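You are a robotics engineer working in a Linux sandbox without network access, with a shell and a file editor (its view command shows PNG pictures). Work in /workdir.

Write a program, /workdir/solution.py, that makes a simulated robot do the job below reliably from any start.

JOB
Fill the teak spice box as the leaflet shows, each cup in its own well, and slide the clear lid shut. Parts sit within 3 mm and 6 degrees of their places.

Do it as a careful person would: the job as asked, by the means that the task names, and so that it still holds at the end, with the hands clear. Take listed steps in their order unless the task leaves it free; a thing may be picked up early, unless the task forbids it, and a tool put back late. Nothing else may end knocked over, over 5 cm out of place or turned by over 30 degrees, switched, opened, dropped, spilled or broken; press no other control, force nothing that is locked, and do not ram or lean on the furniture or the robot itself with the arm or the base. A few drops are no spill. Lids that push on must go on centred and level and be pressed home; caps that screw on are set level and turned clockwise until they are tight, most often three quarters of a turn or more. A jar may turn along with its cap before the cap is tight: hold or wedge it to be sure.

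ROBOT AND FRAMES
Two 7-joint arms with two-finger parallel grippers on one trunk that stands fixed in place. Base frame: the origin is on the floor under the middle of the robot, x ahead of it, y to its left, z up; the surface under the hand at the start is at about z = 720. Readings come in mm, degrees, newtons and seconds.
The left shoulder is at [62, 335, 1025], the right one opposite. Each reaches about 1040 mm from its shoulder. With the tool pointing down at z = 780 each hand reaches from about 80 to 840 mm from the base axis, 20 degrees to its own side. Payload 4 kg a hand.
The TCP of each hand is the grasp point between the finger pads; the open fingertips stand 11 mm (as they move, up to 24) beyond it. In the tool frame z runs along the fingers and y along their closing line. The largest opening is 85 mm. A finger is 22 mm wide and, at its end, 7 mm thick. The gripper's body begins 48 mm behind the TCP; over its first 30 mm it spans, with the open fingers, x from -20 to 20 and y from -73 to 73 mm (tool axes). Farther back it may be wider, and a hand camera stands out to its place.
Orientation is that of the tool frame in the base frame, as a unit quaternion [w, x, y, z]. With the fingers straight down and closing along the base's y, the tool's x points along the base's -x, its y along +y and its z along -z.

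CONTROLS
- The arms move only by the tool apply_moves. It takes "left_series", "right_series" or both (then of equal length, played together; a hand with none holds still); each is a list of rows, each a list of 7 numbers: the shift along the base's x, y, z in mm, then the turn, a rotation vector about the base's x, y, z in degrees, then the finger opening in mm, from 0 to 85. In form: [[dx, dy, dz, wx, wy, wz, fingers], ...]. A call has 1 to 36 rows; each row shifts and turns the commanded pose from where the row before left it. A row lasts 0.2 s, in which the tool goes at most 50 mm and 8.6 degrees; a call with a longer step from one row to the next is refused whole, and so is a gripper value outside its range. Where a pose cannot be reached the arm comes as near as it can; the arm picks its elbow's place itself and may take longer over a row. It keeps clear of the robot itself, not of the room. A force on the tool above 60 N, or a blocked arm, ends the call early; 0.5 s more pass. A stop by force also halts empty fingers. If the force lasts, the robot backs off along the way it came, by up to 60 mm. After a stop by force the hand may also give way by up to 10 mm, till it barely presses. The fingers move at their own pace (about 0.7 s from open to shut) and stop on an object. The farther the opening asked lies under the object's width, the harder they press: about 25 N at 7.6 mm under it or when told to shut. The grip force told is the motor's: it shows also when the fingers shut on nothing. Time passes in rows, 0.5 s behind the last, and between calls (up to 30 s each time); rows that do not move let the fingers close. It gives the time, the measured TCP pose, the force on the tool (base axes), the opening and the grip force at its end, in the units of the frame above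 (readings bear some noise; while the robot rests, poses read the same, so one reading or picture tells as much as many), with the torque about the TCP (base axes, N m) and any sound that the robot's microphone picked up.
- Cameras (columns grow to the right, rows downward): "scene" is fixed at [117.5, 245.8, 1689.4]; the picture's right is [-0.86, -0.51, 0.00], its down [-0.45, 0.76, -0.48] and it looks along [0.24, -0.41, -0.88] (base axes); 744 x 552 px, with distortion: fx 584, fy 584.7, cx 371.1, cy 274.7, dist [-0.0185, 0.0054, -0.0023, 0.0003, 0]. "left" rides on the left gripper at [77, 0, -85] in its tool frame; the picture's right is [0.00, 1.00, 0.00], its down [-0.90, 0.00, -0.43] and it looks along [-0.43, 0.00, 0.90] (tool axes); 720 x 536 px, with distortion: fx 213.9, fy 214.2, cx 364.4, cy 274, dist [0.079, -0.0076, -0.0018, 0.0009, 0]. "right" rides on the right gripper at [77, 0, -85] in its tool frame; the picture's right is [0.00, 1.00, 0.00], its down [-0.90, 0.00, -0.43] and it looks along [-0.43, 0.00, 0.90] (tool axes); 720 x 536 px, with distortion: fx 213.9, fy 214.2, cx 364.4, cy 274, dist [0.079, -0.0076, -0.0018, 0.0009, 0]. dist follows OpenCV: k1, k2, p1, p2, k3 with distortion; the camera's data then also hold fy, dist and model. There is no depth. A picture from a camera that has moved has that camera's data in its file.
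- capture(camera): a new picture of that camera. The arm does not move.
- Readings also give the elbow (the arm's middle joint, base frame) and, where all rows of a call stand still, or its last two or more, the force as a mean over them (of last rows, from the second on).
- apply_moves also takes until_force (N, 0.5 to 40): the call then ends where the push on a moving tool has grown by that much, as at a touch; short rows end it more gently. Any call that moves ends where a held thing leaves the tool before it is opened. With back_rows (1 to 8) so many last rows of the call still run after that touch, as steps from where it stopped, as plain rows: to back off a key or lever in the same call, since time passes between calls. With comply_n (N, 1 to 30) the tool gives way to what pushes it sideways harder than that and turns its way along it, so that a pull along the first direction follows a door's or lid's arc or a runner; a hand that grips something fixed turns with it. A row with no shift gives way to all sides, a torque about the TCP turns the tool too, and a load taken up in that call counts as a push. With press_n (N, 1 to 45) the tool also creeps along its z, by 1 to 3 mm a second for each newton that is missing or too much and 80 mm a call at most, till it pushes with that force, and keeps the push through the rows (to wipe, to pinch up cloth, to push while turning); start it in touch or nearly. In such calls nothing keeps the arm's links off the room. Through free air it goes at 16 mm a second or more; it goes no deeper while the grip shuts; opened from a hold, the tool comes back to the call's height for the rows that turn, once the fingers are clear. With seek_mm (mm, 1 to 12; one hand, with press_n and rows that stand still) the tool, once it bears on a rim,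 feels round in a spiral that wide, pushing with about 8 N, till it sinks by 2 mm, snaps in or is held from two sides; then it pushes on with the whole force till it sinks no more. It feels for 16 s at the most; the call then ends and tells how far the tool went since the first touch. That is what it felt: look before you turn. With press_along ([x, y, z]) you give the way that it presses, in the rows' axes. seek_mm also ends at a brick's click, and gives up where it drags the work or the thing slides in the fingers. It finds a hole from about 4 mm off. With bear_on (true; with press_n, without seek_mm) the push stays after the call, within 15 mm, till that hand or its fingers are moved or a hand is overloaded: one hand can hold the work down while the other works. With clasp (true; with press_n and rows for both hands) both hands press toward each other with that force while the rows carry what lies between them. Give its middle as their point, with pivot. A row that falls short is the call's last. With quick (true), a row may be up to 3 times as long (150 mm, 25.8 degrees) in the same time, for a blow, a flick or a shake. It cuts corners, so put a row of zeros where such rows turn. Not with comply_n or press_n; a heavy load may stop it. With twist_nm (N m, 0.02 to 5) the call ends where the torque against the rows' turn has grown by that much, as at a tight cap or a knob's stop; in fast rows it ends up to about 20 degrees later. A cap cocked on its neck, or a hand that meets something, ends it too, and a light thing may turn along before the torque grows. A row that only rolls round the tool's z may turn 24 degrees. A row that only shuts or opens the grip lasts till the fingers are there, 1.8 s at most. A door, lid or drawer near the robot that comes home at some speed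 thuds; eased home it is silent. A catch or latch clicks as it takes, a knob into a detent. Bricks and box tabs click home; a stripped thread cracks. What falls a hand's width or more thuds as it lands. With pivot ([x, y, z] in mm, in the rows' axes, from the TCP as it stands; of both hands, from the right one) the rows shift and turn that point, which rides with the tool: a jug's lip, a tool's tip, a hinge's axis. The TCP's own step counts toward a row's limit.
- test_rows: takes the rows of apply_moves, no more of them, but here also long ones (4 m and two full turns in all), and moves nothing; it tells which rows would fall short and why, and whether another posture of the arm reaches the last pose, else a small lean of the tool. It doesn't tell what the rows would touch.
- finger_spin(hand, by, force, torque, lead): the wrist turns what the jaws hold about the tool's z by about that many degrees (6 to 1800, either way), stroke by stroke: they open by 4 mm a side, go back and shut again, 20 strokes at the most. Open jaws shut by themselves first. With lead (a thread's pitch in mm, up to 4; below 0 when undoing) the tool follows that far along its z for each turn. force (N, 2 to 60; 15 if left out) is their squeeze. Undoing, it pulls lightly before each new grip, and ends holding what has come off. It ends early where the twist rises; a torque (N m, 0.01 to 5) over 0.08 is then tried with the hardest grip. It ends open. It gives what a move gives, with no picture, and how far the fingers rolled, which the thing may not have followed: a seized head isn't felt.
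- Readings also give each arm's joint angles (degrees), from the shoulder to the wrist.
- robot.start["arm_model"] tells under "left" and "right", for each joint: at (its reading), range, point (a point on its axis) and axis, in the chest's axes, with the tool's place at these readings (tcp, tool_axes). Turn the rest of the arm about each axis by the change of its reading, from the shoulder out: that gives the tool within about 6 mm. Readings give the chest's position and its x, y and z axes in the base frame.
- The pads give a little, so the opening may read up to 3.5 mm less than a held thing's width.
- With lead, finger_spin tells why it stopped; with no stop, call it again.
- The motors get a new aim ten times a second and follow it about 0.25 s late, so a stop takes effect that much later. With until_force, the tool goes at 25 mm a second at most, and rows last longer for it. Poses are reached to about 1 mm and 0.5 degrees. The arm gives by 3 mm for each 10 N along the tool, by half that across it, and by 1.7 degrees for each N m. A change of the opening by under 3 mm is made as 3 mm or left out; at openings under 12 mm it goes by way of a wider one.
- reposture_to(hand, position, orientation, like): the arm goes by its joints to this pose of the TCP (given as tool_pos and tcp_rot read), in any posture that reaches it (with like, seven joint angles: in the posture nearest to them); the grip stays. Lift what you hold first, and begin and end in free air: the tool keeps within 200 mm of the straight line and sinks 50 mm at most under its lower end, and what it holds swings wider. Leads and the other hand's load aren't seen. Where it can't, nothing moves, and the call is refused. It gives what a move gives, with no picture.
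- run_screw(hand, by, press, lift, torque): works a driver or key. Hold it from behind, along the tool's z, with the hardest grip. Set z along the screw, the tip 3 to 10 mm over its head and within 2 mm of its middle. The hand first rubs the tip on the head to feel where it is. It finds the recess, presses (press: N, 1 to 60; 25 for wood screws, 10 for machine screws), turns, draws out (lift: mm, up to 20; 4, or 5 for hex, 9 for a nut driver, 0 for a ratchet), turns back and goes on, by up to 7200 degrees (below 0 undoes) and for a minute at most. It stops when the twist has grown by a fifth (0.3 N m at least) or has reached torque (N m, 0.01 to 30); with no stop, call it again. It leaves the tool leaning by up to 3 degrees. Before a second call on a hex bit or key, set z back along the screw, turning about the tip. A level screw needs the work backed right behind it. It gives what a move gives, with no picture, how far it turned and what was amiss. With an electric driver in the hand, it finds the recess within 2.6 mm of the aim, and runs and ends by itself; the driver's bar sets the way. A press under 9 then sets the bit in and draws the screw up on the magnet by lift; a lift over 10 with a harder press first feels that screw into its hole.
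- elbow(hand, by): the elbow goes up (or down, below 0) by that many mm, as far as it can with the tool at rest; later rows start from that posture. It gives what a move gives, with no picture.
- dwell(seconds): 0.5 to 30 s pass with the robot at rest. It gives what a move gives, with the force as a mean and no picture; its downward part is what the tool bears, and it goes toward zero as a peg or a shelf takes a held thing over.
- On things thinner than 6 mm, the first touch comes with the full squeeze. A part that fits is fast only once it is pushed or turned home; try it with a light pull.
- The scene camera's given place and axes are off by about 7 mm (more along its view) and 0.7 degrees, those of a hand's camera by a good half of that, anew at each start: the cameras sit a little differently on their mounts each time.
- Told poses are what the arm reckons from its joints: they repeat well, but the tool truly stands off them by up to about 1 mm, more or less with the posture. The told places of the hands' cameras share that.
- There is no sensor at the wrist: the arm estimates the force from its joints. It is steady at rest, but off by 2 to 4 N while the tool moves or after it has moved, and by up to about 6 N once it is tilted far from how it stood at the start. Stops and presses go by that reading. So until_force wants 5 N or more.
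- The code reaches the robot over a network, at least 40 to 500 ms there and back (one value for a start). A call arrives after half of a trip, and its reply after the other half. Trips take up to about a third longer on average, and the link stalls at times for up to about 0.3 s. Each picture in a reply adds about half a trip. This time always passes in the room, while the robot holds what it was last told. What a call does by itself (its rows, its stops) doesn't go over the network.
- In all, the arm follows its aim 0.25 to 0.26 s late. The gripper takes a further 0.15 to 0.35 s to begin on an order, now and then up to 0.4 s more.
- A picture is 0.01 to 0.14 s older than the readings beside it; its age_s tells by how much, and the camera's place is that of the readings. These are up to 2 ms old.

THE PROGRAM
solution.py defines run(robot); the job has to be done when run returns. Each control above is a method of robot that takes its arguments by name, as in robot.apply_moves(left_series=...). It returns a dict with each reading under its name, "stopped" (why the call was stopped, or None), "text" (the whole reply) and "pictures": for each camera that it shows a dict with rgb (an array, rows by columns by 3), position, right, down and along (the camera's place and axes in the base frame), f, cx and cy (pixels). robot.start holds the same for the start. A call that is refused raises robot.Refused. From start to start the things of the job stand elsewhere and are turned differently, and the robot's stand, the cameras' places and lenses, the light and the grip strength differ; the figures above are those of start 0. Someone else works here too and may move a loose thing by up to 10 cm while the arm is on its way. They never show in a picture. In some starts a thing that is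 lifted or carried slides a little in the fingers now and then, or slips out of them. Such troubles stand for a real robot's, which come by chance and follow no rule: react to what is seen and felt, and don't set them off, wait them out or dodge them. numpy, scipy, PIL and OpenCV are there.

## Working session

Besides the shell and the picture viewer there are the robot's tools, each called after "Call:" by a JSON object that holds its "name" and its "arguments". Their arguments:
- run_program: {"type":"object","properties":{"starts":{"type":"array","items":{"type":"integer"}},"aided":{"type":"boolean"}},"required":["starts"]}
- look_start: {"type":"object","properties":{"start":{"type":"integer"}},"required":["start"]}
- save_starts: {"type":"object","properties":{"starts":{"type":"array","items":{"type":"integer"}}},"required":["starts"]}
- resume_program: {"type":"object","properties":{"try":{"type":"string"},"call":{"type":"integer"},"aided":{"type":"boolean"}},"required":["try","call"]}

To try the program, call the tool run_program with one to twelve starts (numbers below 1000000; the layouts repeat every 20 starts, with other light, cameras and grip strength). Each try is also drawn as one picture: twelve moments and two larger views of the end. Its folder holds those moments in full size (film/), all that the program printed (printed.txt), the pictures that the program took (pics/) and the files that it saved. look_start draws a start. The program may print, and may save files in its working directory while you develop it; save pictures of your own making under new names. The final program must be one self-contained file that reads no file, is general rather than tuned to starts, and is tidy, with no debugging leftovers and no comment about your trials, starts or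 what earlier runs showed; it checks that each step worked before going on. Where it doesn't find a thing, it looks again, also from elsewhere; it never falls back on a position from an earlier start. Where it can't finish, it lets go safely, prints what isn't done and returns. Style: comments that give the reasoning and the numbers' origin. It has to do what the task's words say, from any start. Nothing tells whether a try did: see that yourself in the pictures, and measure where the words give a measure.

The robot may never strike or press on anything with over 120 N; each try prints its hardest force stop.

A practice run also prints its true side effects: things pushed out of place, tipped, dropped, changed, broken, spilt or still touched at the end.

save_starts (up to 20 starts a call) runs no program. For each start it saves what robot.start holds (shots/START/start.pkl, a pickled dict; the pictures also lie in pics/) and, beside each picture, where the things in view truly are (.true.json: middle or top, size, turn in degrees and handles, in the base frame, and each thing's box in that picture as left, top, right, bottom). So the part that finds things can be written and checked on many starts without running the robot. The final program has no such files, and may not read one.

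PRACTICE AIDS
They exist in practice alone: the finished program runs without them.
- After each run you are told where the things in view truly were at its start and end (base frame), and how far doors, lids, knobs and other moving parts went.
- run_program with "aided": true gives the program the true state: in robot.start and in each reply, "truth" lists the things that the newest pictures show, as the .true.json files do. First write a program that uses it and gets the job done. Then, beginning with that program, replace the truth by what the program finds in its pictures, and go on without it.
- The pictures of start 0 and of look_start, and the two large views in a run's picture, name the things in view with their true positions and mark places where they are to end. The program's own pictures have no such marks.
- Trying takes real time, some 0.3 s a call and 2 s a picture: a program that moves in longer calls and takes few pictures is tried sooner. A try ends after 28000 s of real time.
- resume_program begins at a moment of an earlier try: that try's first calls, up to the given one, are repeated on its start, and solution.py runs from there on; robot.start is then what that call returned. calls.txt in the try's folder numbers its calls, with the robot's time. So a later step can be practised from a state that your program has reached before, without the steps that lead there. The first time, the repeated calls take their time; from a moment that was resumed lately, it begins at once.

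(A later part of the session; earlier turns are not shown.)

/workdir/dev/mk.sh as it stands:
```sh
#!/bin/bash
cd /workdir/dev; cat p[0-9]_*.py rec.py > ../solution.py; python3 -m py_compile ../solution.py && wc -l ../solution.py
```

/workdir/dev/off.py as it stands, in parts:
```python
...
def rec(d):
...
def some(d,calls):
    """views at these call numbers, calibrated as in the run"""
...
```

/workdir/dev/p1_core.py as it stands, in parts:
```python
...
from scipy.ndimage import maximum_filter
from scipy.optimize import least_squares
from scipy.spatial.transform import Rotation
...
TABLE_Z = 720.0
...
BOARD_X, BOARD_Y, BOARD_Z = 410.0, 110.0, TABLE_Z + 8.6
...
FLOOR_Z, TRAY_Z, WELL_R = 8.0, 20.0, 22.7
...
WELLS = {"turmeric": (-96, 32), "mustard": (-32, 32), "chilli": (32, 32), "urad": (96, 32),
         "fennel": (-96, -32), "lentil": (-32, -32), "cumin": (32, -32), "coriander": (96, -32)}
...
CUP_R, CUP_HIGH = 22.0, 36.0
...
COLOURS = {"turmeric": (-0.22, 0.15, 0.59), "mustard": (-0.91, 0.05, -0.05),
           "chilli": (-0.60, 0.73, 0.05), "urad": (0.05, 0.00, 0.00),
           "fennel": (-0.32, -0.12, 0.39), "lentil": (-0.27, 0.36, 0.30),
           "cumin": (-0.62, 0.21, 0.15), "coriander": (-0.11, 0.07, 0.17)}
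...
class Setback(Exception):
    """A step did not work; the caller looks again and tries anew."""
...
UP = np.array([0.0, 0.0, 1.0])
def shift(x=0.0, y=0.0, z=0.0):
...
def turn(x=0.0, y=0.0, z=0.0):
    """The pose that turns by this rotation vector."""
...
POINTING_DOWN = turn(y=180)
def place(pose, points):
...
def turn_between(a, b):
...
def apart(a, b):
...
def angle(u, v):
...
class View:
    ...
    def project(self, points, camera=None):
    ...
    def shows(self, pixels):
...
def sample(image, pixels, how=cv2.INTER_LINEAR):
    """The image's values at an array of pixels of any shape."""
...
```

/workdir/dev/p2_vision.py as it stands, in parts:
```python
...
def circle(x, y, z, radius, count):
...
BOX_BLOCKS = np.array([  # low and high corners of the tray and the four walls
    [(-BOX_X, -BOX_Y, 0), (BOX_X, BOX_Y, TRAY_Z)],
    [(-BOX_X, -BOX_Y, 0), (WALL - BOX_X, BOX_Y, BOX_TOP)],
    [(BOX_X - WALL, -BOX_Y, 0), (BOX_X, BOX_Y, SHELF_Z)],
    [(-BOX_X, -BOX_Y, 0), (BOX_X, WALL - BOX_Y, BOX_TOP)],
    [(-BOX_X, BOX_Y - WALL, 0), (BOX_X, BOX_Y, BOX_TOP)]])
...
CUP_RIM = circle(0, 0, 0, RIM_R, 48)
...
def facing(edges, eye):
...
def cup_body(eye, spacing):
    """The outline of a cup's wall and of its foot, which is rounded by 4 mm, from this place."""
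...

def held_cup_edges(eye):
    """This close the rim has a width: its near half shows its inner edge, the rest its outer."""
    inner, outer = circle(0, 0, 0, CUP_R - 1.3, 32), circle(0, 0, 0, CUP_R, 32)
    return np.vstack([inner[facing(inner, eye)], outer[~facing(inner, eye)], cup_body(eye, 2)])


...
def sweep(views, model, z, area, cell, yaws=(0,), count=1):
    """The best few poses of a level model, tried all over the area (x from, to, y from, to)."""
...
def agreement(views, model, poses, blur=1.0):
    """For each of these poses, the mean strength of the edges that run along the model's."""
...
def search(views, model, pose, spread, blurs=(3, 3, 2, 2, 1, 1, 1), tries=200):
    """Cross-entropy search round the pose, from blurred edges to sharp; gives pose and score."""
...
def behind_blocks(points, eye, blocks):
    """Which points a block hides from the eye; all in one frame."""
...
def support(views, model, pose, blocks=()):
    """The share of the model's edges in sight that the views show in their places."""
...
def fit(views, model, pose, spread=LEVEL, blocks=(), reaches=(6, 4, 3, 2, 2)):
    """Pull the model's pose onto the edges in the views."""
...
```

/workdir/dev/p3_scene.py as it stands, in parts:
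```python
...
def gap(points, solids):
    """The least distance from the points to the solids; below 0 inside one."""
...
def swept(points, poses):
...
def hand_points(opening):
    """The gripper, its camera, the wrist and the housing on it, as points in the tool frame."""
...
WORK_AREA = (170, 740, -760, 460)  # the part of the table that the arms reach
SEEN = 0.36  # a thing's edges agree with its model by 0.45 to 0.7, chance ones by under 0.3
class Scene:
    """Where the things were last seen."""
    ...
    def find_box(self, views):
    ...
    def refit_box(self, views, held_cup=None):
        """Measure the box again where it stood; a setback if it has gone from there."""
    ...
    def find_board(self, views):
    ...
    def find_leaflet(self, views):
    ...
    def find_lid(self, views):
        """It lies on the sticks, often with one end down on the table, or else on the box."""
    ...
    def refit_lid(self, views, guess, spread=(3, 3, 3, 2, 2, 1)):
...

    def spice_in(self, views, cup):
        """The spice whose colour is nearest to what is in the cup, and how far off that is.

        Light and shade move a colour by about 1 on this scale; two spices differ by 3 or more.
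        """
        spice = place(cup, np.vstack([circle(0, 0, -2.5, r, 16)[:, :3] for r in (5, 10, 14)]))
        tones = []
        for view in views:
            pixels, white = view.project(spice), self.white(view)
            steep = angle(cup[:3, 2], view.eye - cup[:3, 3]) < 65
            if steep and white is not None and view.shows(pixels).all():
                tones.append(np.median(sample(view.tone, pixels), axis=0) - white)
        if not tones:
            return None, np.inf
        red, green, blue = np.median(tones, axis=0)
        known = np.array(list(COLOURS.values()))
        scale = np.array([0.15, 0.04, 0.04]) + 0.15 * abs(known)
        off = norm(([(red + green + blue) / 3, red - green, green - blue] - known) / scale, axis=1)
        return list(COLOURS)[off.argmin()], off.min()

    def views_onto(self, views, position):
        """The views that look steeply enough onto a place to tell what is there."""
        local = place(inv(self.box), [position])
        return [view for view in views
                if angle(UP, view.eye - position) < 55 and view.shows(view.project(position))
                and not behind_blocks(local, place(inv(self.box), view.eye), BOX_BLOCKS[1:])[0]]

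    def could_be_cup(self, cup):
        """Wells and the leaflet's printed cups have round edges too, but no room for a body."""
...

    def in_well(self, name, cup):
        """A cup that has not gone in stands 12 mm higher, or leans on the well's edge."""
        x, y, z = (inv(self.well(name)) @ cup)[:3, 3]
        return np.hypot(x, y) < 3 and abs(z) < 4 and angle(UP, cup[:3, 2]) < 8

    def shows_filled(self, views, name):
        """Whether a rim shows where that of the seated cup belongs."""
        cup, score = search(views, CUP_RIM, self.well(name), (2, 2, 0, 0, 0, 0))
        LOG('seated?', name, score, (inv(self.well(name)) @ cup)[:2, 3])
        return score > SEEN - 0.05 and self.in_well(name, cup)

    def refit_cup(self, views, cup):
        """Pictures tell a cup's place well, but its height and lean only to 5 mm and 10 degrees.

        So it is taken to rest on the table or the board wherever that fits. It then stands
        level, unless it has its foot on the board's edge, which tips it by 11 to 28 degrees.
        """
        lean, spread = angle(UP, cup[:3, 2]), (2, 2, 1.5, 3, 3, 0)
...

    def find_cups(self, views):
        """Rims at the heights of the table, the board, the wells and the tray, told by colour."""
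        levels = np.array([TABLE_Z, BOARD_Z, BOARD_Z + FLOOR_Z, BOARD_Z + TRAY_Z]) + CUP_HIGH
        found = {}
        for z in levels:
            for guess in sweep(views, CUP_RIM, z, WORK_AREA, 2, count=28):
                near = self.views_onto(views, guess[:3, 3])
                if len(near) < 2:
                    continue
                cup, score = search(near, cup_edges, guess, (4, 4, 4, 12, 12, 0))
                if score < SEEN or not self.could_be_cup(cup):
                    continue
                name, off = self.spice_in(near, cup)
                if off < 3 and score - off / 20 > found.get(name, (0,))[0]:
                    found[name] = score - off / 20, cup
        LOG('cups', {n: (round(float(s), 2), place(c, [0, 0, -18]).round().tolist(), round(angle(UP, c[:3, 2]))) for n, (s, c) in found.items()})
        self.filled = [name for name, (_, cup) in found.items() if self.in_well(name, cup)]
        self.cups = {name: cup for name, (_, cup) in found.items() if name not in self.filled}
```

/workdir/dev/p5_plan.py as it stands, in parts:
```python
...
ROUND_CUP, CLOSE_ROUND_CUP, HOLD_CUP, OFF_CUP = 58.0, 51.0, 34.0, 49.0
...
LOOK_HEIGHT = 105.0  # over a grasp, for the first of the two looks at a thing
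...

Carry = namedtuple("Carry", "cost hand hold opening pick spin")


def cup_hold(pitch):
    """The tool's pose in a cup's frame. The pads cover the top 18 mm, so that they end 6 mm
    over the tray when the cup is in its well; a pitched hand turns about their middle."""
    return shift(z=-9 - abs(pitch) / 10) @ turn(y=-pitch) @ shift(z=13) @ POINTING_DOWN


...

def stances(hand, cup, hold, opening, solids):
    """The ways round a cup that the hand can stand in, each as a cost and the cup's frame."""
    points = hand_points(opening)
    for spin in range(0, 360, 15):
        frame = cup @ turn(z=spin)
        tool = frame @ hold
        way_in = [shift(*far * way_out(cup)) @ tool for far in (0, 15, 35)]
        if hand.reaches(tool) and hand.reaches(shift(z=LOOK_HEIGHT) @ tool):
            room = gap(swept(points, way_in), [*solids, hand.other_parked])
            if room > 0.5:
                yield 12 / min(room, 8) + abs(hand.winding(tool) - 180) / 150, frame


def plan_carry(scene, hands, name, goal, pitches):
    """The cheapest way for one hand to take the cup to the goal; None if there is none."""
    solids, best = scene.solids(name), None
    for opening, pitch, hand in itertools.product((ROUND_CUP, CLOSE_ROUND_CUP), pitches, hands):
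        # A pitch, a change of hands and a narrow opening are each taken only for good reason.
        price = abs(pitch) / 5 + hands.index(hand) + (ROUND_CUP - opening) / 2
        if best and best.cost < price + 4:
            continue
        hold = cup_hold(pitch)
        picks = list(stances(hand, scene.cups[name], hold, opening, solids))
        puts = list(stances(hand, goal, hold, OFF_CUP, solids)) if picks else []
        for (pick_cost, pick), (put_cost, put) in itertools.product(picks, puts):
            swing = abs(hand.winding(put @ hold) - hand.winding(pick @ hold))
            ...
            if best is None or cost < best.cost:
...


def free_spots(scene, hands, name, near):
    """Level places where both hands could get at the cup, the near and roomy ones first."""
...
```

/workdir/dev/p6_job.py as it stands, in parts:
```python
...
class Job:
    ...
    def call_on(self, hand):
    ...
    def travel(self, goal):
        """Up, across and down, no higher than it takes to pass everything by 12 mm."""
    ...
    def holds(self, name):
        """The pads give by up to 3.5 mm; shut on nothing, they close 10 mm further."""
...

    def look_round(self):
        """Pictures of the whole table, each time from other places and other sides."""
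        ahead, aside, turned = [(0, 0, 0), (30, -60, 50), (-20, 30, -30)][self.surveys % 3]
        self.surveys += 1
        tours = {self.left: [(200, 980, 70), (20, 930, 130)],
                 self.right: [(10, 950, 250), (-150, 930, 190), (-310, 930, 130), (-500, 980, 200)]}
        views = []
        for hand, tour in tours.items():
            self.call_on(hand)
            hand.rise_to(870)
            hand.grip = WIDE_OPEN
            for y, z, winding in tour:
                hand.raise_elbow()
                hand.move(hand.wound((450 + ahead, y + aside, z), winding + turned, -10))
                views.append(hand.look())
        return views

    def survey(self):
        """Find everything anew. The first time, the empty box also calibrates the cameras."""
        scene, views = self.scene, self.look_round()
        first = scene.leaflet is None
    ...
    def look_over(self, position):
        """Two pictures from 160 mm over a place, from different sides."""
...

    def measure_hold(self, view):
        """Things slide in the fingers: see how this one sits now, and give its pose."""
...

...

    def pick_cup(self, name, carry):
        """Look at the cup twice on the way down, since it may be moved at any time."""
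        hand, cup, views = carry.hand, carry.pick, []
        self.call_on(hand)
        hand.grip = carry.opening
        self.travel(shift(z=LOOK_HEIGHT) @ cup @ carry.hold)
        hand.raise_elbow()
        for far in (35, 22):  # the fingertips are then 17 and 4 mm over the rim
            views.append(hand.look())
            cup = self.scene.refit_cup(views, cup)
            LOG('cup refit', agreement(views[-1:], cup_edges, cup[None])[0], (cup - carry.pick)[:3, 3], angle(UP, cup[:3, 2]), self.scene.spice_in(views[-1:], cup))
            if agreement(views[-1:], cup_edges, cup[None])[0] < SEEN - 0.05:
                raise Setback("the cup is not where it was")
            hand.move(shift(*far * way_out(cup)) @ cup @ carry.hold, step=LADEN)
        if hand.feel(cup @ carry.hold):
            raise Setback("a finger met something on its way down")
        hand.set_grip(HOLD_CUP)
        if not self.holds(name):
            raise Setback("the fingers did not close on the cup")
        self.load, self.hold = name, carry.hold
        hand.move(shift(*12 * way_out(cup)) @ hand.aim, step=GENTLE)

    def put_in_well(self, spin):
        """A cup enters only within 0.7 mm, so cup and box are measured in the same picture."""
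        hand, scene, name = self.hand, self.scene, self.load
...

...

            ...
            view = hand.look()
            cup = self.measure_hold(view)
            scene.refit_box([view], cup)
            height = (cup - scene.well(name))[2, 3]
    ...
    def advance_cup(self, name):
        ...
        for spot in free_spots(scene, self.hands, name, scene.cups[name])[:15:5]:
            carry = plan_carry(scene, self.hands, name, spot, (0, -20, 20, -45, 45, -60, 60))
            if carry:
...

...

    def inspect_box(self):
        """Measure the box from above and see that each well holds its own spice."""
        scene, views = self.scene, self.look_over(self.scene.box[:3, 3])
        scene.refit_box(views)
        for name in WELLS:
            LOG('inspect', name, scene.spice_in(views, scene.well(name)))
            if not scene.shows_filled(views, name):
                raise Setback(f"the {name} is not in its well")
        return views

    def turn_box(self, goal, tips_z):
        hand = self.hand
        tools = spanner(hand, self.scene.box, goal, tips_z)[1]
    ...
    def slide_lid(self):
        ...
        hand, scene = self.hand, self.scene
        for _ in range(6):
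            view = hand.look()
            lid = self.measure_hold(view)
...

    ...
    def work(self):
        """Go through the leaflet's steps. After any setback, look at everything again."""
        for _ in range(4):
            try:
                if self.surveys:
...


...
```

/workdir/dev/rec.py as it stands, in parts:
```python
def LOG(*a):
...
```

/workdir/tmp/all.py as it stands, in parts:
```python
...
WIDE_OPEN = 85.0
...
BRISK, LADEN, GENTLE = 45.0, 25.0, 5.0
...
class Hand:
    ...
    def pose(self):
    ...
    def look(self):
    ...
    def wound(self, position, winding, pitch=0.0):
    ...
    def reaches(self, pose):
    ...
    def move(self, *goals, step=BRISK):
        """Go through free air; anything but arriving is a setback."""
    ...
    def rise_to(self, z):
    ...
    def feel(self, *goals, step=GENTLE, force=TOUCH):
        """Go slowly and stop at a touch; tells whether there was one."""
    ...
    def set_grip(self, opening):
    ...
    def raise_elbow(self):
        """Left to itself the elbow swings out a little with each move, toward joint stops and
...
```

View /workdir/tmp/v.png

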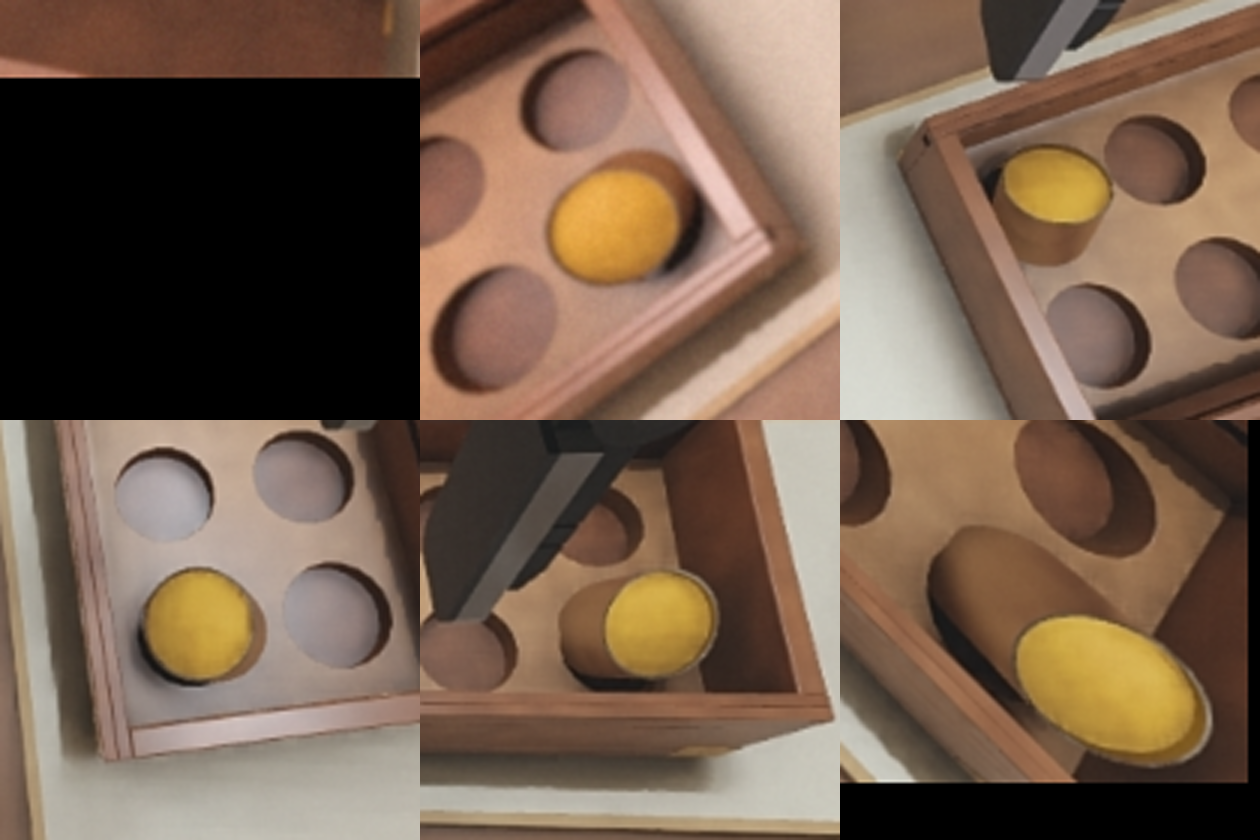

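```bash
cd /workdir/dev; cat > ed.py <<'E'
def rep(f,a,b,n=1):
    f='/workdir/dev/'+f; s=open(f).read(); assert s.count(a)==n,(f,s.count(a),a); open(f,'w').write(s.replace(a,b))
def repdef(f,name,new):
    """replace a def (function or method) by name"""
    import re
    f='/workdir/dev/'+f; L=open(f).read().split('\n')
    i=[k for k,l in enumerate(L) if re.match(r'\s*def '+name+r'\(',l)]; assert len(i)==1,(name,i); i=i[0]
    ind=len(L[i])-len(L[i].lstrip()); j=i+1
    while j<len(L) and (not L[j].strip() or len(L[j])-len(L[j].lstrip())>ind): j+=1
    k=j
    while not L[k-1].strip(): k-=1
    L[i:(k if new else j)]=new.strip('\n').split('\n') if new else []
    open(f,'w').write('\n'.join(L))
E
cat > e1.py <<'E'
from ed import *
rep('p1_core.py','import least_squares','import least_squares, linear_sum_assignment')
repdef('p3_scene.py','spice_in','''
    def colour_gaps(self, views, cup):
        """How far the colour in the cup is from that of each spice.

        Light and shade move a colour by about 1 on this scale; two spices differ by 3 or more.
        """
        spice = place(cup, np.vstack([circle(0, 0, -2.5, r, 16)[:, :3] for r in (5, 10, 14)]))
        tones = []
        for view in self.views_onto(views, cup):
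            pixels, white = view.project(spice), self.white(view)
            steep = angle(cup[:3, 2], view.eye - cup[:3, 3]) < 65
            if steep and white is not None and view.shows(pixels).all():
                tones.append(np.median(sample(view.tone, pixels), axis=0) - white)
        if not tones:
            return np.full(len(COLOURS), np.inf)
        red, green, blue = np.median(tones, axis=0)
        known = np.array(list(COLOURS.values()))
        scale = np.array([0.15, 0.04, 0.04]) + 0.15 * abs(known)
        return norm(([(red + green + blue) / 3, red - green, green - blue] - known) / scale, axis=1)

    def name_cups(self, views, cups):
        """Deal the spices out among the cups, each once; that holds in any light."""
        gaps = np.reshape([self.colour_gaps(views, cup) for cup in cups], (-1, len(COLOURS)))
        pairs = list(zip(*linear_sum_assignment(np.minimum(gaps, 5) ** 2)))
        LOG('colours', len(cups), {list(COLOURS)[j][:3]: round(float(gaps[i, j]), 1) for i, j in pairs})
        return {list(COLOURS)[j]: cups[i] for i, j in pairs if gaps[i, j] < 5}
''')
repdef('p3_scene.py','views_onto','''
    def views_onto(self, views, pose):
        """The views that look steeply enough onto a place to tell what is there."""
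        position = pose[:3, 3]
        local = place(inv(self.box), [position])
        return [view for view in views
                if angle(UP, view.eye - position) < 55 and view.shows(view.project(position))
                and not behind_blocks(local, place(inv(self.box), view.eye), BOX_BLOCKS[1:])[0]]
''')
repdef('p3_scene.py','in_well','''
    def in_well(self, name, cup):
        """A cup that has not gone in stands 12 mm higher, or 5 mm and cocked by 22 degrees."""
        x, y, z = (inv(self.well(name)) @ cup)[:3, 3]
        return np.hypot(x, y) < 3.5 and abs(z) < 4 and angle(UP, cup[:3, 2]) < 8
''')
repdef('p3_scene.py','shows_filled','''
    def shows_filled(self, views, name):
        """Whether a rim shows where that of a seated cup belongs, and no cocked one fits better."""
        well = self.well(name)
        views = self.views_onto(views, well)
        if not views:
            return False
        cup, level = search(views, CUP_RIM, well, (1.5, 1.5, 0.5, 0, 0, 0), (2, 1, 1, 1), 80)
        cocked = search(views, CUP_RIM, well @ shift(z=5), (4, 4, 3, 15, 15, 0))[1]
        LOG('seated?', name, len(views), level, cocked, (inv(well) @ cup)[:3, 3])
        return level > max(SEEN, cocked - 0.1) and self.in_well(name, cup)
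''')
repdef('p3_scene.py','find_cups','''
    def find_cups(self, views):
        """Cups in the wells, and cups standing on the table, the board, the tray or seated ones."""
        cups = [self.well(name) for name in WELLS if self.shows_filled(views, name)]
        ends = []
        for z in TABLE_Z, BOARD_Z, BOARD_Z + TRAY_Z - 3, BOARD_Z + FLOOR_Z + CUP_HIGH:
            for guess in sweep(views, CUP_RIM, z + CUP_HIGH, WORK_AREA, 2, count=24):
                near = self.views_onto(views, guess)
                known = cups + [cup for cup, score in ends if score > SEEN + 0.1]
                if len(near) > 1 and all(apart(guess, cup) > 12 for cup in known):
                    ends.append(search(near, cup_edges, guess, (4, 4, 4, 12, 12, 0)))
        for cup, score in sorted(ends, key=lambda end: -end[1]):
            if score > SEEN and self.could_be_cup(cup) and all(apart(cup, c) > 30 for c in cups):
                LOG('cup', score, place(cup, [0, 0, -18]), angle(UP, cup[:3, 2]))
                cups.append(cup)
        found = self.name_cups(views, cups)
        self.filled = [name for name, cup in found.items() if self.in_well(name, cup)]
        self.cups = {name: cup for name, cup in found.items() if name not in self.filled}
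''')
repdef('p5_plan.py','cup_hold','''
def cup_hold(pitch, roll=0.0):
    """The tool's pose in a cup's frame. The pads cover the top 18 mm, so that they end 6 mm
    over the tray when the cup is in its well; a leaning hand turns about their middle.
    The pitch lasts, while the pads take a roll out of the cup as they close."""
    return (shift(z=-9 - abs(pitch) / 10) @ turn(x=roll) @ turn(y=-pitch)
            @ shift(z=13) @ POINTING_DOWN)
''')
repdef('p5_plan.py','way_out','''
def backed_off(tool, far):
    """The tool drawn away as steeply as the fingers can go without pushing what is between."""
    closing = tool[:3, 1]
    way = UP - closing[2] * closing
    return shift(*far * way / norm(way)) @ tool
''')
repdef('p5_plan.py','stances','''
def stances(hand, cup, hold, opening, solids):
    """The ways round a cup that the hand can stand in, each as a cost and the cup's frame."""
    points = hand_points(opening)
    for spin in range(0, 360, 15):
        frame = cup @ turn(z=spin)
        tool = frame @ hold
        steep = angle(UP, -tool[:3, 2]) < 62 and abs(angle(UP, tool[:3, 1]) - 90) < 32
        if steep and hand.reaches(tool) and hand.reaches(shift(z=LOOK_HEIGHT) @ tool):
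            way_in = [backed_off(tool, far) for far in (0, 15, 35)]
            room = gap(swept(points, way_in), [*solids, hand.other_parked])
            if room > 0.5:
                yield 12 / min(room, 8) + abs(hand.winding(tool) - 180) / 150, frame
''')
repdef('p5_plan.py','plan_carry','''
def plan_carry(scene, hands, name, goal, pitches, rolls=(0,)):
    """The cheapest way for one hand to take the cup to the goal; None if there is none."""
    solids, best = scene.solids(name), None
    for pitch, hand in itertools.product(pitches, hands):
        hold, puts = cup_hold(pitch), None
        for opening, roll in itertools.product((ROUND_CUP, CLOSE_ROUND_CUP), rolls):
            # A lean, a change of hands and a narrow opening are each taken only for good reason.
            price = (abs(pitch) + abs(roll)) / 5 + hands.index(hand) + (ROUND_CUP - opening) / 2
            if puts == [] or best and best.cost < price + 4:
                continue
            puts = puts or list(stances(hand, goal, hold, OFF_CUP, solids))
            grasp = cup_hold(pitch, roll)
            picks = stances(hand, scene.cups[name], grasp, opening, solids)
            for (pick_cost, pick), (put_cost, put) in itertools.product(picks, puts):
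                swing = abs(hand.winding(put @ hold) - hand.winding(pick @ grasp))
                cost = price + pick_cost + put_cost + swing / 150
                if best is None or cost < best.cost:
                    best = Carry(cost, hand, opening, pick, grasp, hold, inv(goal) @ put)
    return best
''')
rep('p5_plan.py','Carry = namedtuple("Carry", "cost hand hold opening pick spin")','''# pick: the cup's frame; grasp, hold: the tool in it before and after the fingers close;
# spin: how the cup is turned at its goal.
Carry = namedtuple("Carry", "cost hand opening pick grasp hold spin")''')
repdef('p6_job.py','look_round','''
    def look_round(self):
        """Pictures that show each part of the table at least twice, each time from other places."""
        ahead, aside, turned = [(0, 0, 0), (20, -60, 50), (-20, -30, -35)][self.surveys % 3]
        self.surveys += 1
        tours = {self.left: [(420, 20, 930, 160), (450, 120, 950, 70), (420, 220, 980, 160),
                             (480, 280, 1000, 250)],
                 self.right: [(450, 10, 950, 250), (420, -130, 950, 150), (480, -230, 930, 80),
                              (430, -340, 950, 180), (450, -450, 960, 260), (430, -540, 980, 140)]}
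        views = []
        for hand, tour in tours.items():
            self.call_on(hand)
            hand.rise_to(870)
            hand.grip = WIDE_OPEN
            for x, y, z, winding in tour:
                hand.raise_elbow()
                hand.move(hand.wound((x + ahead, y + aside, z), winding + turned, -10))
                views.append(hand.look())
        return views
''')
repdef('p6_job.py','measure_hold','''
    def measure_hold(self, view, foot_shows=True):
        """Things slide in the fingers: see how this one sits now, and give its pose."""
        if not self.holds(self.load):
            raise Setback(f"the {self.load} has slipped out of the fingers")
        thing = view.tool @ inv(self.hold)
        if self.load == "lid":
            thing = self.scene.refit_lid([view], thing, (1, 2, 3, 4, 1, 1))
        else:
            # Between the flat pads a cup can only slide and pitch; its rim alone tells its height.
            model, spread = ((held_cup_edges, (3, 0.3, 4, 0, 4, 0)) if foot_shows
                             else (held_rim_edges, (0.3, 0.3, 4, 0, 0, 0)))
            thing, score = search([view], model, thing, spread, tries=400)
            thing = fit([view], model, thing, spread, reaches=(3, 2, 2))
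            LOG('in hand', score, (self.hold @ inv(view.tool) @ thing)[:3, 3], turn_between(shift(), self.hold @ inv(view.tool) @ thing)[1], support([view], model, thing))
            if score < SEEN - 0.1:
                raise Setback("the cup is not to be seen in the fingers")
        self.hold = inv(thing) @ view.tool
        return thing
''')
repdef('p2_vision.py','held_cup_edges','''
def held_rim_edges(eye):
    """This close the rim has a width: its near half shows its inner edge, the rest its outer."""
    inner, outer = circle(0, 0, 0, CUP_R - 1.3, 32), circle(0, 0, 0, CUP_R, 32)
    return np.vstack([inner[facing(inner, eye)], outer[~facing(inner, eye)]])


def held_cup_edges(eye):
    return np.vstack([held_rim_edges(eye), cup_body(eye, 2)])
''')
repdef('p6_job.py','pick_cup','''
    def pick_cup(self, name, carry):
        """Look at the cup twice on the way down, since it may be moved at any time."""
        hand, cup, views = carry.hand, carry.pick, []
        self.call_on(hand)
        hand.grip = carry.opening
        self.travel(shift(z=LOOK_HEIGHT) @ cup @ carry.grasp)
        hand.raise_elbow()
        sunk = abs(angle(UP, -carry.hold[:3, 2])) / 7  # a pitched hand takes the cup lower down
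        for far in (35, 22):  # the fingertips are then 17 and 4 mm over the rim
            views.append(hand.look())
            cup = self.scene.refit_cup(views, cup)
            LOG('cup refit', agreement(views[-1:], cup_edges, cup[None])[0], (cup - carry.pick)[:3, 3], angle(UP, cup[:3, 2]))
            if agreement(views[-1:], cup_edges, cup[None])[0] < SEEN - 0.05:
                raise Setback("the cup is not where it was")
            hand.move(backed_off(cup @ carry.grasp, far + sunk), step=LADEN)
        if hand.feel(cup @ carry.grasp):
            raise Setback("a finger met something on its way down")
        hand.set_grip(HOLD_CUP)
        if not self.holds(name):
            raise Setback("the fingers did not close on the cup")
        self.load, self.hold = name, carry.hold
        hand.move(backed_off(hand.aim, 15), step=GENTLE)
''')
rep('p6_job.py','cup = self.measure_hold(view)\n            scene.refit_box([view], cup)','cup = self.measure_hold(view, state == "hovering")\n            scene.refit_box([view], cup)')
repdef('p6_job.py','inspect_box','''
    def inspect_box(self):
        """Measure the box from above and see that each well holds its own spice."""
        scene, views = self.scene, self.look_over(self.scene.box[:3, 3])
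        scene.refit_box(views)
        seated = [scene.well(name) for name in WELLS if scene.shows_filled(views, name)]
        found = scene.name_cups(views, seated)
        for name in WELLS:
            if name not in found or not scene.in_well(name, found[name]):
                raise Setback(f"the {name} is not in its well")
        return views
''')
rep('p6_job.py','(0, -20, 20, -45, 45, -60, 60))','(0, -15, 15, -30, 30, -45, 45, -60, 60),\n                               (0, -8, 8, -16, 16))')
E
python3 e1.py; cat > t22.py <<'E'
from off import *
def survey(d,a,b):
    d=glob.glob('/workdir/runs/'+d+'*')[-1]
    log=rec(d); caps=[i for i,(n,k,o) in enumerate(log) if n=='capture' and a<i<=b]
    V=some(d,caps); s=Scene(); t=time.time()
    s.find_box(V); s.refit_box(V); s.find_board(V); s.find_leaflet(V); s.find_lid(V); print('t',time.time()-t); s.find_cups(V); print(s.filled,list(s.cups),time.time()-t)
    return s,V
if __name__=='__main__':
    s,V=survey('010_start40',67,85)
    hands=[V[0].hand,V[-1].hand]; t=time.time()
    print(plan_carry(s,hands,'turmeric',s.well('turmeric'),(0,-10,10,-20,20)),time.time()-t)
    sp=free_spots(s,hands,'turmeric',s.cups['turmeric'])[0]
    c=plan_carry(s,hands,'turmeric',sp,(0, -15, 15, -30, 30, -45, 45, -60, 60),(0, -8, 8, -16, 16)); print(c.cost,c.opening,c.grasp,sp[:3,3],time.time()-t)
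    s,V=survey('010_start46',290,314)
E
python3 t22.py
```

```text
[0] box support (0.74 0.74) [-0.2 -0.1  0.2] -0.08
[0] board 0.53
[0] leaflet 0.60
[0] lid (0.47 0.19 0.19 0.17) [ 404.7 -573.   737.1]
t 11.19172191619873
[0] seated? turmeric 5 0.52 0.71 [0.2 0.4 1.3]
[0] seated? mustard 4 0.04 0.39 [ 2.7  7.4 -0. ]
[0] seated? chilli 5 0.04 0.25 [ 4.4  5.2 -1.1]
[0] seated? urad 5 -0.02 0.43 [ 1.7  5.2 -0.7]
[0] seated? fennel 4 0.11 0.31 [-1.6  3.8 -0.1]
[0] seated? lentil 4 0.07 0.52 [-1.4  2.8 -1. ]
[0] seated? cumin 5 0.04 0.52 [ 4.6  3.8 -0. ]
[0] seated? coriander 5 0.04 0.41 [-1.4  3.4 -0.8]
[0] cup 0.68 [ 579.9 -120.7  736.6] 1.64
[0] cup 0.66 [424.7   1.2 746. ] 3.48
[0] cup 0.63 [ 434.7 -175.9  758.7] 20.77
[0] cup 0.62 [270.7 -32.6 738.2] 1.57
[0] cup 0.61 [364.5  63.6 744.8] 5.00
[0] cup 0.60 [497.5  -5.4 747. ] 2.65
[0] cup 0.56 [290.1  89.2 740. ] 2.81
[0] cup 0.49 [456.5  94.8 741.5] 3.38
[0] colours 8 {'ura': 0.3, 'chi': 0.4, 'tur': 1.0, 'len': 1.0, 'mus': 0.7, 'cum': 0.4, 'fen': 0.1, 'cor': 0.2}
[] ['urad', 'chilli', 'turmeric', 'lentil', 'mustard', 'cumin', 'fennel', 'coriander'] 15.347015380859375
None 0.6734073162078857
21.763076536095397 51.0 [[-0.97  0.    0.26 -3.36]
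 [-0.07  0.96 -0.27  3.46]
 [-0.25 -0.28 -0.93  1.57]
 [ 0.    0.    0.    1.  ]] [470.  -80.  764.6] 4.505756378173828
[0] box support (0.65 0.65) [-0.2 -0.1 -0.1] -0.01
[0] board 0.57
[0] leaflet 0.68
[0] lid (0.45 0.31 0.23 0.10) [ 326.7 -486.9  733.8]
t 11.26908254623413
[0] seated? turmeric 5 0.71 0.71 [-0.4  1.   0.3]
[0] seated? mustard 5 0.69 0.69 [0.  0.  0.3]
[0] seated? chilli 3 0.66 0.66 [-0.5  0.5 -1.7]
[0] seated? urad 2 0.66 0.67 [0.2 2.1 1.2]
[0] seated? fennel 3 0.68 0.69 [0.5 0.6 1. ]
[0] seated? lentil 3 0.14 0.37 [ 1.4  2.1 -1.8]
[0] seated? cumin 3 0.13 0.75 [ 4.3  4.8 -0.4]
[0] seated? coriander 3 0.11 0.45 [ 0.6  4.8 -0.8]
[0] cup 0.66 [ 217.3 -125.5  731.5] 0.69
[0] cup 0.64 [470.2  90.9 747.8] 1.38
[0] cup 0.52 [391.9 133.9 745. ] 2.91
[0] cup 0.40 [ 430.8 -246.   779.5] 13.97
[0] colours 9 {'tur': 0.7, 'mus': 0.9, 'chi': 0.5, 'ura': 0.3, 'fen': 0.1, 'len': 0.2, 'cum': 0.4, 'cor': 0.2}
['turmeric', 'mustard', 'chilli', 'urad', 'fennel'] ['lentil', 'cumin', 'coriander'] 15.57309079170227
```

```bash
cd /workdir/dev; cat > e2.py <<'E'
from ed import *
rep('p3_scene.py','''        """Deal the spices out among the cups, each once; that holds in any light."""''','''        """Deal the spices out among the cups, each once. The surest cups come first."""''')
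rep('p3_scene.py','''        pairs = list(zip(*linear_sum_assignment(np.minimum(gaps, 5) ** 2)))''','''        surplus = np.arange(len(cups))[:, None] >= len(COLOURS)
        pairs = list(zip(*linear_sum_assignment(np.minimum(gaps, 5) ** 2 + 6 * surplus)))''')
rep('p6_job.py','for _ in range(4):\n            try','for _ in range(6):\n            try')
E
python3 e2.py; ./mk.sh
```

```text
1495 ../solution.py
```

Call:
{"name": "run_program", "arguments": {"starts": [40,52,58], "aided": true}}

```text
start 40: the program ran to its end; ended at 632 s after 247 calls; force stops 0; side effects: none; picture: runs/011_start40/film.png
truly, at the start (base frame, mm): teak spice box middle [398.0, -269.0, 759.0], turned -96.0 degrees; turmeric cup middle [265.0, -192.0, 738.0], turned -154.0 degrees; mustard cup middle [364.0, 64.0, 747.0], turned 5.0 degrees; chilli cup middle [425.0, 2.0, 747.0], turned -96.0 degrees; urad cup middle [580.0, -120.0, 738.0], turned 60.0 degrees; fennel cup middle [289.0, 91.0, 738.0], turned -129.0 degrees; lentil cup middle [270.0, -32.0, 738.0], turned -105.0 degrees; cumin cup middle [496.0, -5.0, 747.0], turned -96.0 degrees; coriander cup middle [456.0, 94.0, 747.0], turned -149.0 degrees; clear sliding lid middle [405.0, -573.0, 749.0], turned 27.0 degrees; spice box board middle [394.0, -304.0, 728.0], turned -96.0 degrees; spice box leaflet middle [729.0, -337.0, 853.0], turned -104.0 degrees
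truly, at the end (base frame, mm): teak spice box middle [394.0, -267.0, 759.0], turned -94.0 degrees; turmeric cup middle [374.0, -169.0, 761.0], turned -145.0 degrees; mustard cup middle [364.0, 64.0, 747.0], turned 5.0 degrees; chilli cup middle [425.0, 2.0, 747.0], turned -96.0 degrees; urad cup middle [580.0, -120.0, 738.0], turned 60.0 degrees; fennel cup middle [289.0, 91.0, 738.0], turned -129.0 degrees; lentil cup middle [270.0, -32.0, 738.0], turned -105.0 degrees; cumin cup middle [496.0, -5.0, 747.0], turned -96.0 degrees; coriander cup middle [456.0, 94.0, 747.0], turned -149.0 degrees; clear sliding lid middle [405.0, -573.0, 749.0], turned 27.0 degrees; spice box board middle [394.0, -304.0, 728.0], turned -96.0 degrees; spice box leaflet middle [729.0, -337.0, 853.0], turned -104.0 degrees
Setback: the left hand did not arrive: stopped in row 6 (left hand): the held thing left the tool; the commanded pose is now the measured one. Looking again.
Setback: the left hand did not arrive: stopped in row 11 (left hand): the held thing left the tool; the commanded pose is now the measured one. Looking again.
Setback: a finger met something on its way down. Looking again.
Setback: the fingers did not close on the cup. Looking again.
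Setback: a finger met something on its way down. Looking again.
Setback: a finger met something on its way down. Looking again.
Not done. Cups not in their wells: turmeric, mustard, chilli, urad, fennel, lentil, cumin, coriander.

start 52: the program ran to its end; ended at 1100 s after 629 calls; force stops 0; side effects: none; picture: runs/011_start52/film.png
truly, at the start (base frame, mm): teak spice box middle [456.0, -228.0, 759.0], turned 17.0 degrees; turmeric cup middle [360.0, -3.0, 747.0], turned -174.0 degrees; mustard cup middle [568.0, 178.0, 747.0], turned 33.0 degrees; chilli cup middle [477.0, 198.0, 743.0], turned 67.0 degrees; urad cup middle [503.0, -70.0, 747.0], turned -4.0 degrees; fennel cup middle [334.0, 186.0, 743.0], turned -13.0 degrees; lentil cup middle [467.0, -4.0, 747.0], turned 76.0 degrees; cumin cup middle [527.0, 109.0, 747.0], turned 169.0 degrees; coriander cup middle [377.0, 88.0, 747.0], turned 38.0 degrees; clear sliding lid middle [538.0, -542.0, 746.0], turned -106.0 degrees; spice box board middle [455.0, -225.0, 728.0], turned -91.0 degrees; spice box leaflet middle [799.0, -156.0, 853.0], turned -82.0 degrees
truly, at the end (base frame, mm): teak spice box middle [456.0, -232.0, 759.0], turned 64.0 degrees; turmeric cup middle [385.0, -305.0, 755.0], turned -147.0 degrees; mustard cup middle [412.0, -247.0, 755.0], turned 42.0 degrees; chilli cup middle [441.0, -188.0, 755.0], turned 60.0 degrees; urad cup middle [468.0, -131.0, 755.0], turned 5.0 degrees; fennel cup middle [442.0, -332.0, 755.0], turned -39.0 degrees; lentil cup middle [470.0, -274.0, 755.0], turned 76.0 degrees; cumin cup middle [499.0, -216.0, 755.0], turned -179.0 degrees; coriander cup middle [527.0, -160.0, 755.0], turned 21.0 degrees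; clear sliding lid middle [459.0, -228.0, 789.0], turned -116.0 degrees; spice box board middle [455.0, -225.0, 728.0], turned -90.0 degrees
Setback: the cup is not where it was. Looking again.
Setback: the mustard is not in its well. Looking again.
Setback: the lid is not where it should be. Looking again.
Setback: the urad is not in its well. Looking again.
Setback: the urad is not in its well. Looking again.
Setback: the lid is not where it should be. Looking again.
Not done. Cups not in their wells: none.

start 58: the program ran to its end; ended at 642 s after 297 calls; force stops 0; side effects: none; picture: runs/011_start58/film.png
truly, at the start (base frame, mm): teak spice box middle [470.0, -95.0, 759.0], turned 178.0 degrees; turmeric cup middle [379.0, 65.0, 747.0], turned -116.0 degrees; mustard cup middle [551.0, 296.0, 745.0], turned -171.0 degrees; chilli cup middle [392.0, 258.0, 747.0], turned -155.0 degrees; urad cup middle [604.0, 63.0, 743.0], turned 2.0 degrees; fennel cup middle [327.0, 144.0, 738.0], turned 125.0 degrees; lentil cup middle [475.0, 99.0, 747.0], turned -83.0 degrees; cumin cup middle [532.0, 223.0, 747.0], turned 75.0 degrees; coriander cup middle [456.0, 248.0, 747.0], turned -83.0 degrees; clear sliding lid middle [600.0, -360.0, 747.0], turned -15.0 degrees; spice box board middle [503.0, -131.0, 728.0], turned -83.0 degrees
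truly, at the end (base frame, mm): teak spice box middle [470.0, -96.0, 759.0], turned 178.0 degrees; turmeric cup middle [565.0, -130.0, 755.0], turned -133.0 degrees; mustard cup middle [501.0, -128.0, 755.0], turned 127.0 degrees; chilli cup middle [438.0, -126.0, 755.0], turned 160.0 degrees; urad cup middle [373.0, -124.0, 755.0], turned 33.0 degrees; fennel cup middle [567.0, -66.0, 755.0], turned 75.0 degrees; lentil cup middle [503.0, -65.0, 755.0], turned -100.0 degrees; cumin cup middle [440.0, -62.0, 755.0], turned 100.0 degrees; coriander cup middle [375.0, -60.0, 755.0], turned -130.0 degrees; clear sliding lid middle [466.0, -96.0, 789.0], turned -2.0 degrees; small teal t-shirt middle [617.0, -884.0, 755.0], its own corners (two of the hem, then the upper outer ends) [[542.0, -889.0, 722.0], [607.0, -877.0, 721.0], [681.0, -965.0, 721.0], [550.0, -806.0, 721.0]], the middle of its top edge [709.0, -893.0, 722.0], 21% lying open; spice box leaflet middle [845.0, 31.0, 853.0], turned -78.0 degrees
Setback: the cup has not stayed in its well. Looking again.
Setback: the left hand did not arrive: stopped in row 12 (left hand): the held thing left the tool; the commanded pose is now the measured one. Looking again.
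All eight cups are in their wells and the lid is shut.
```

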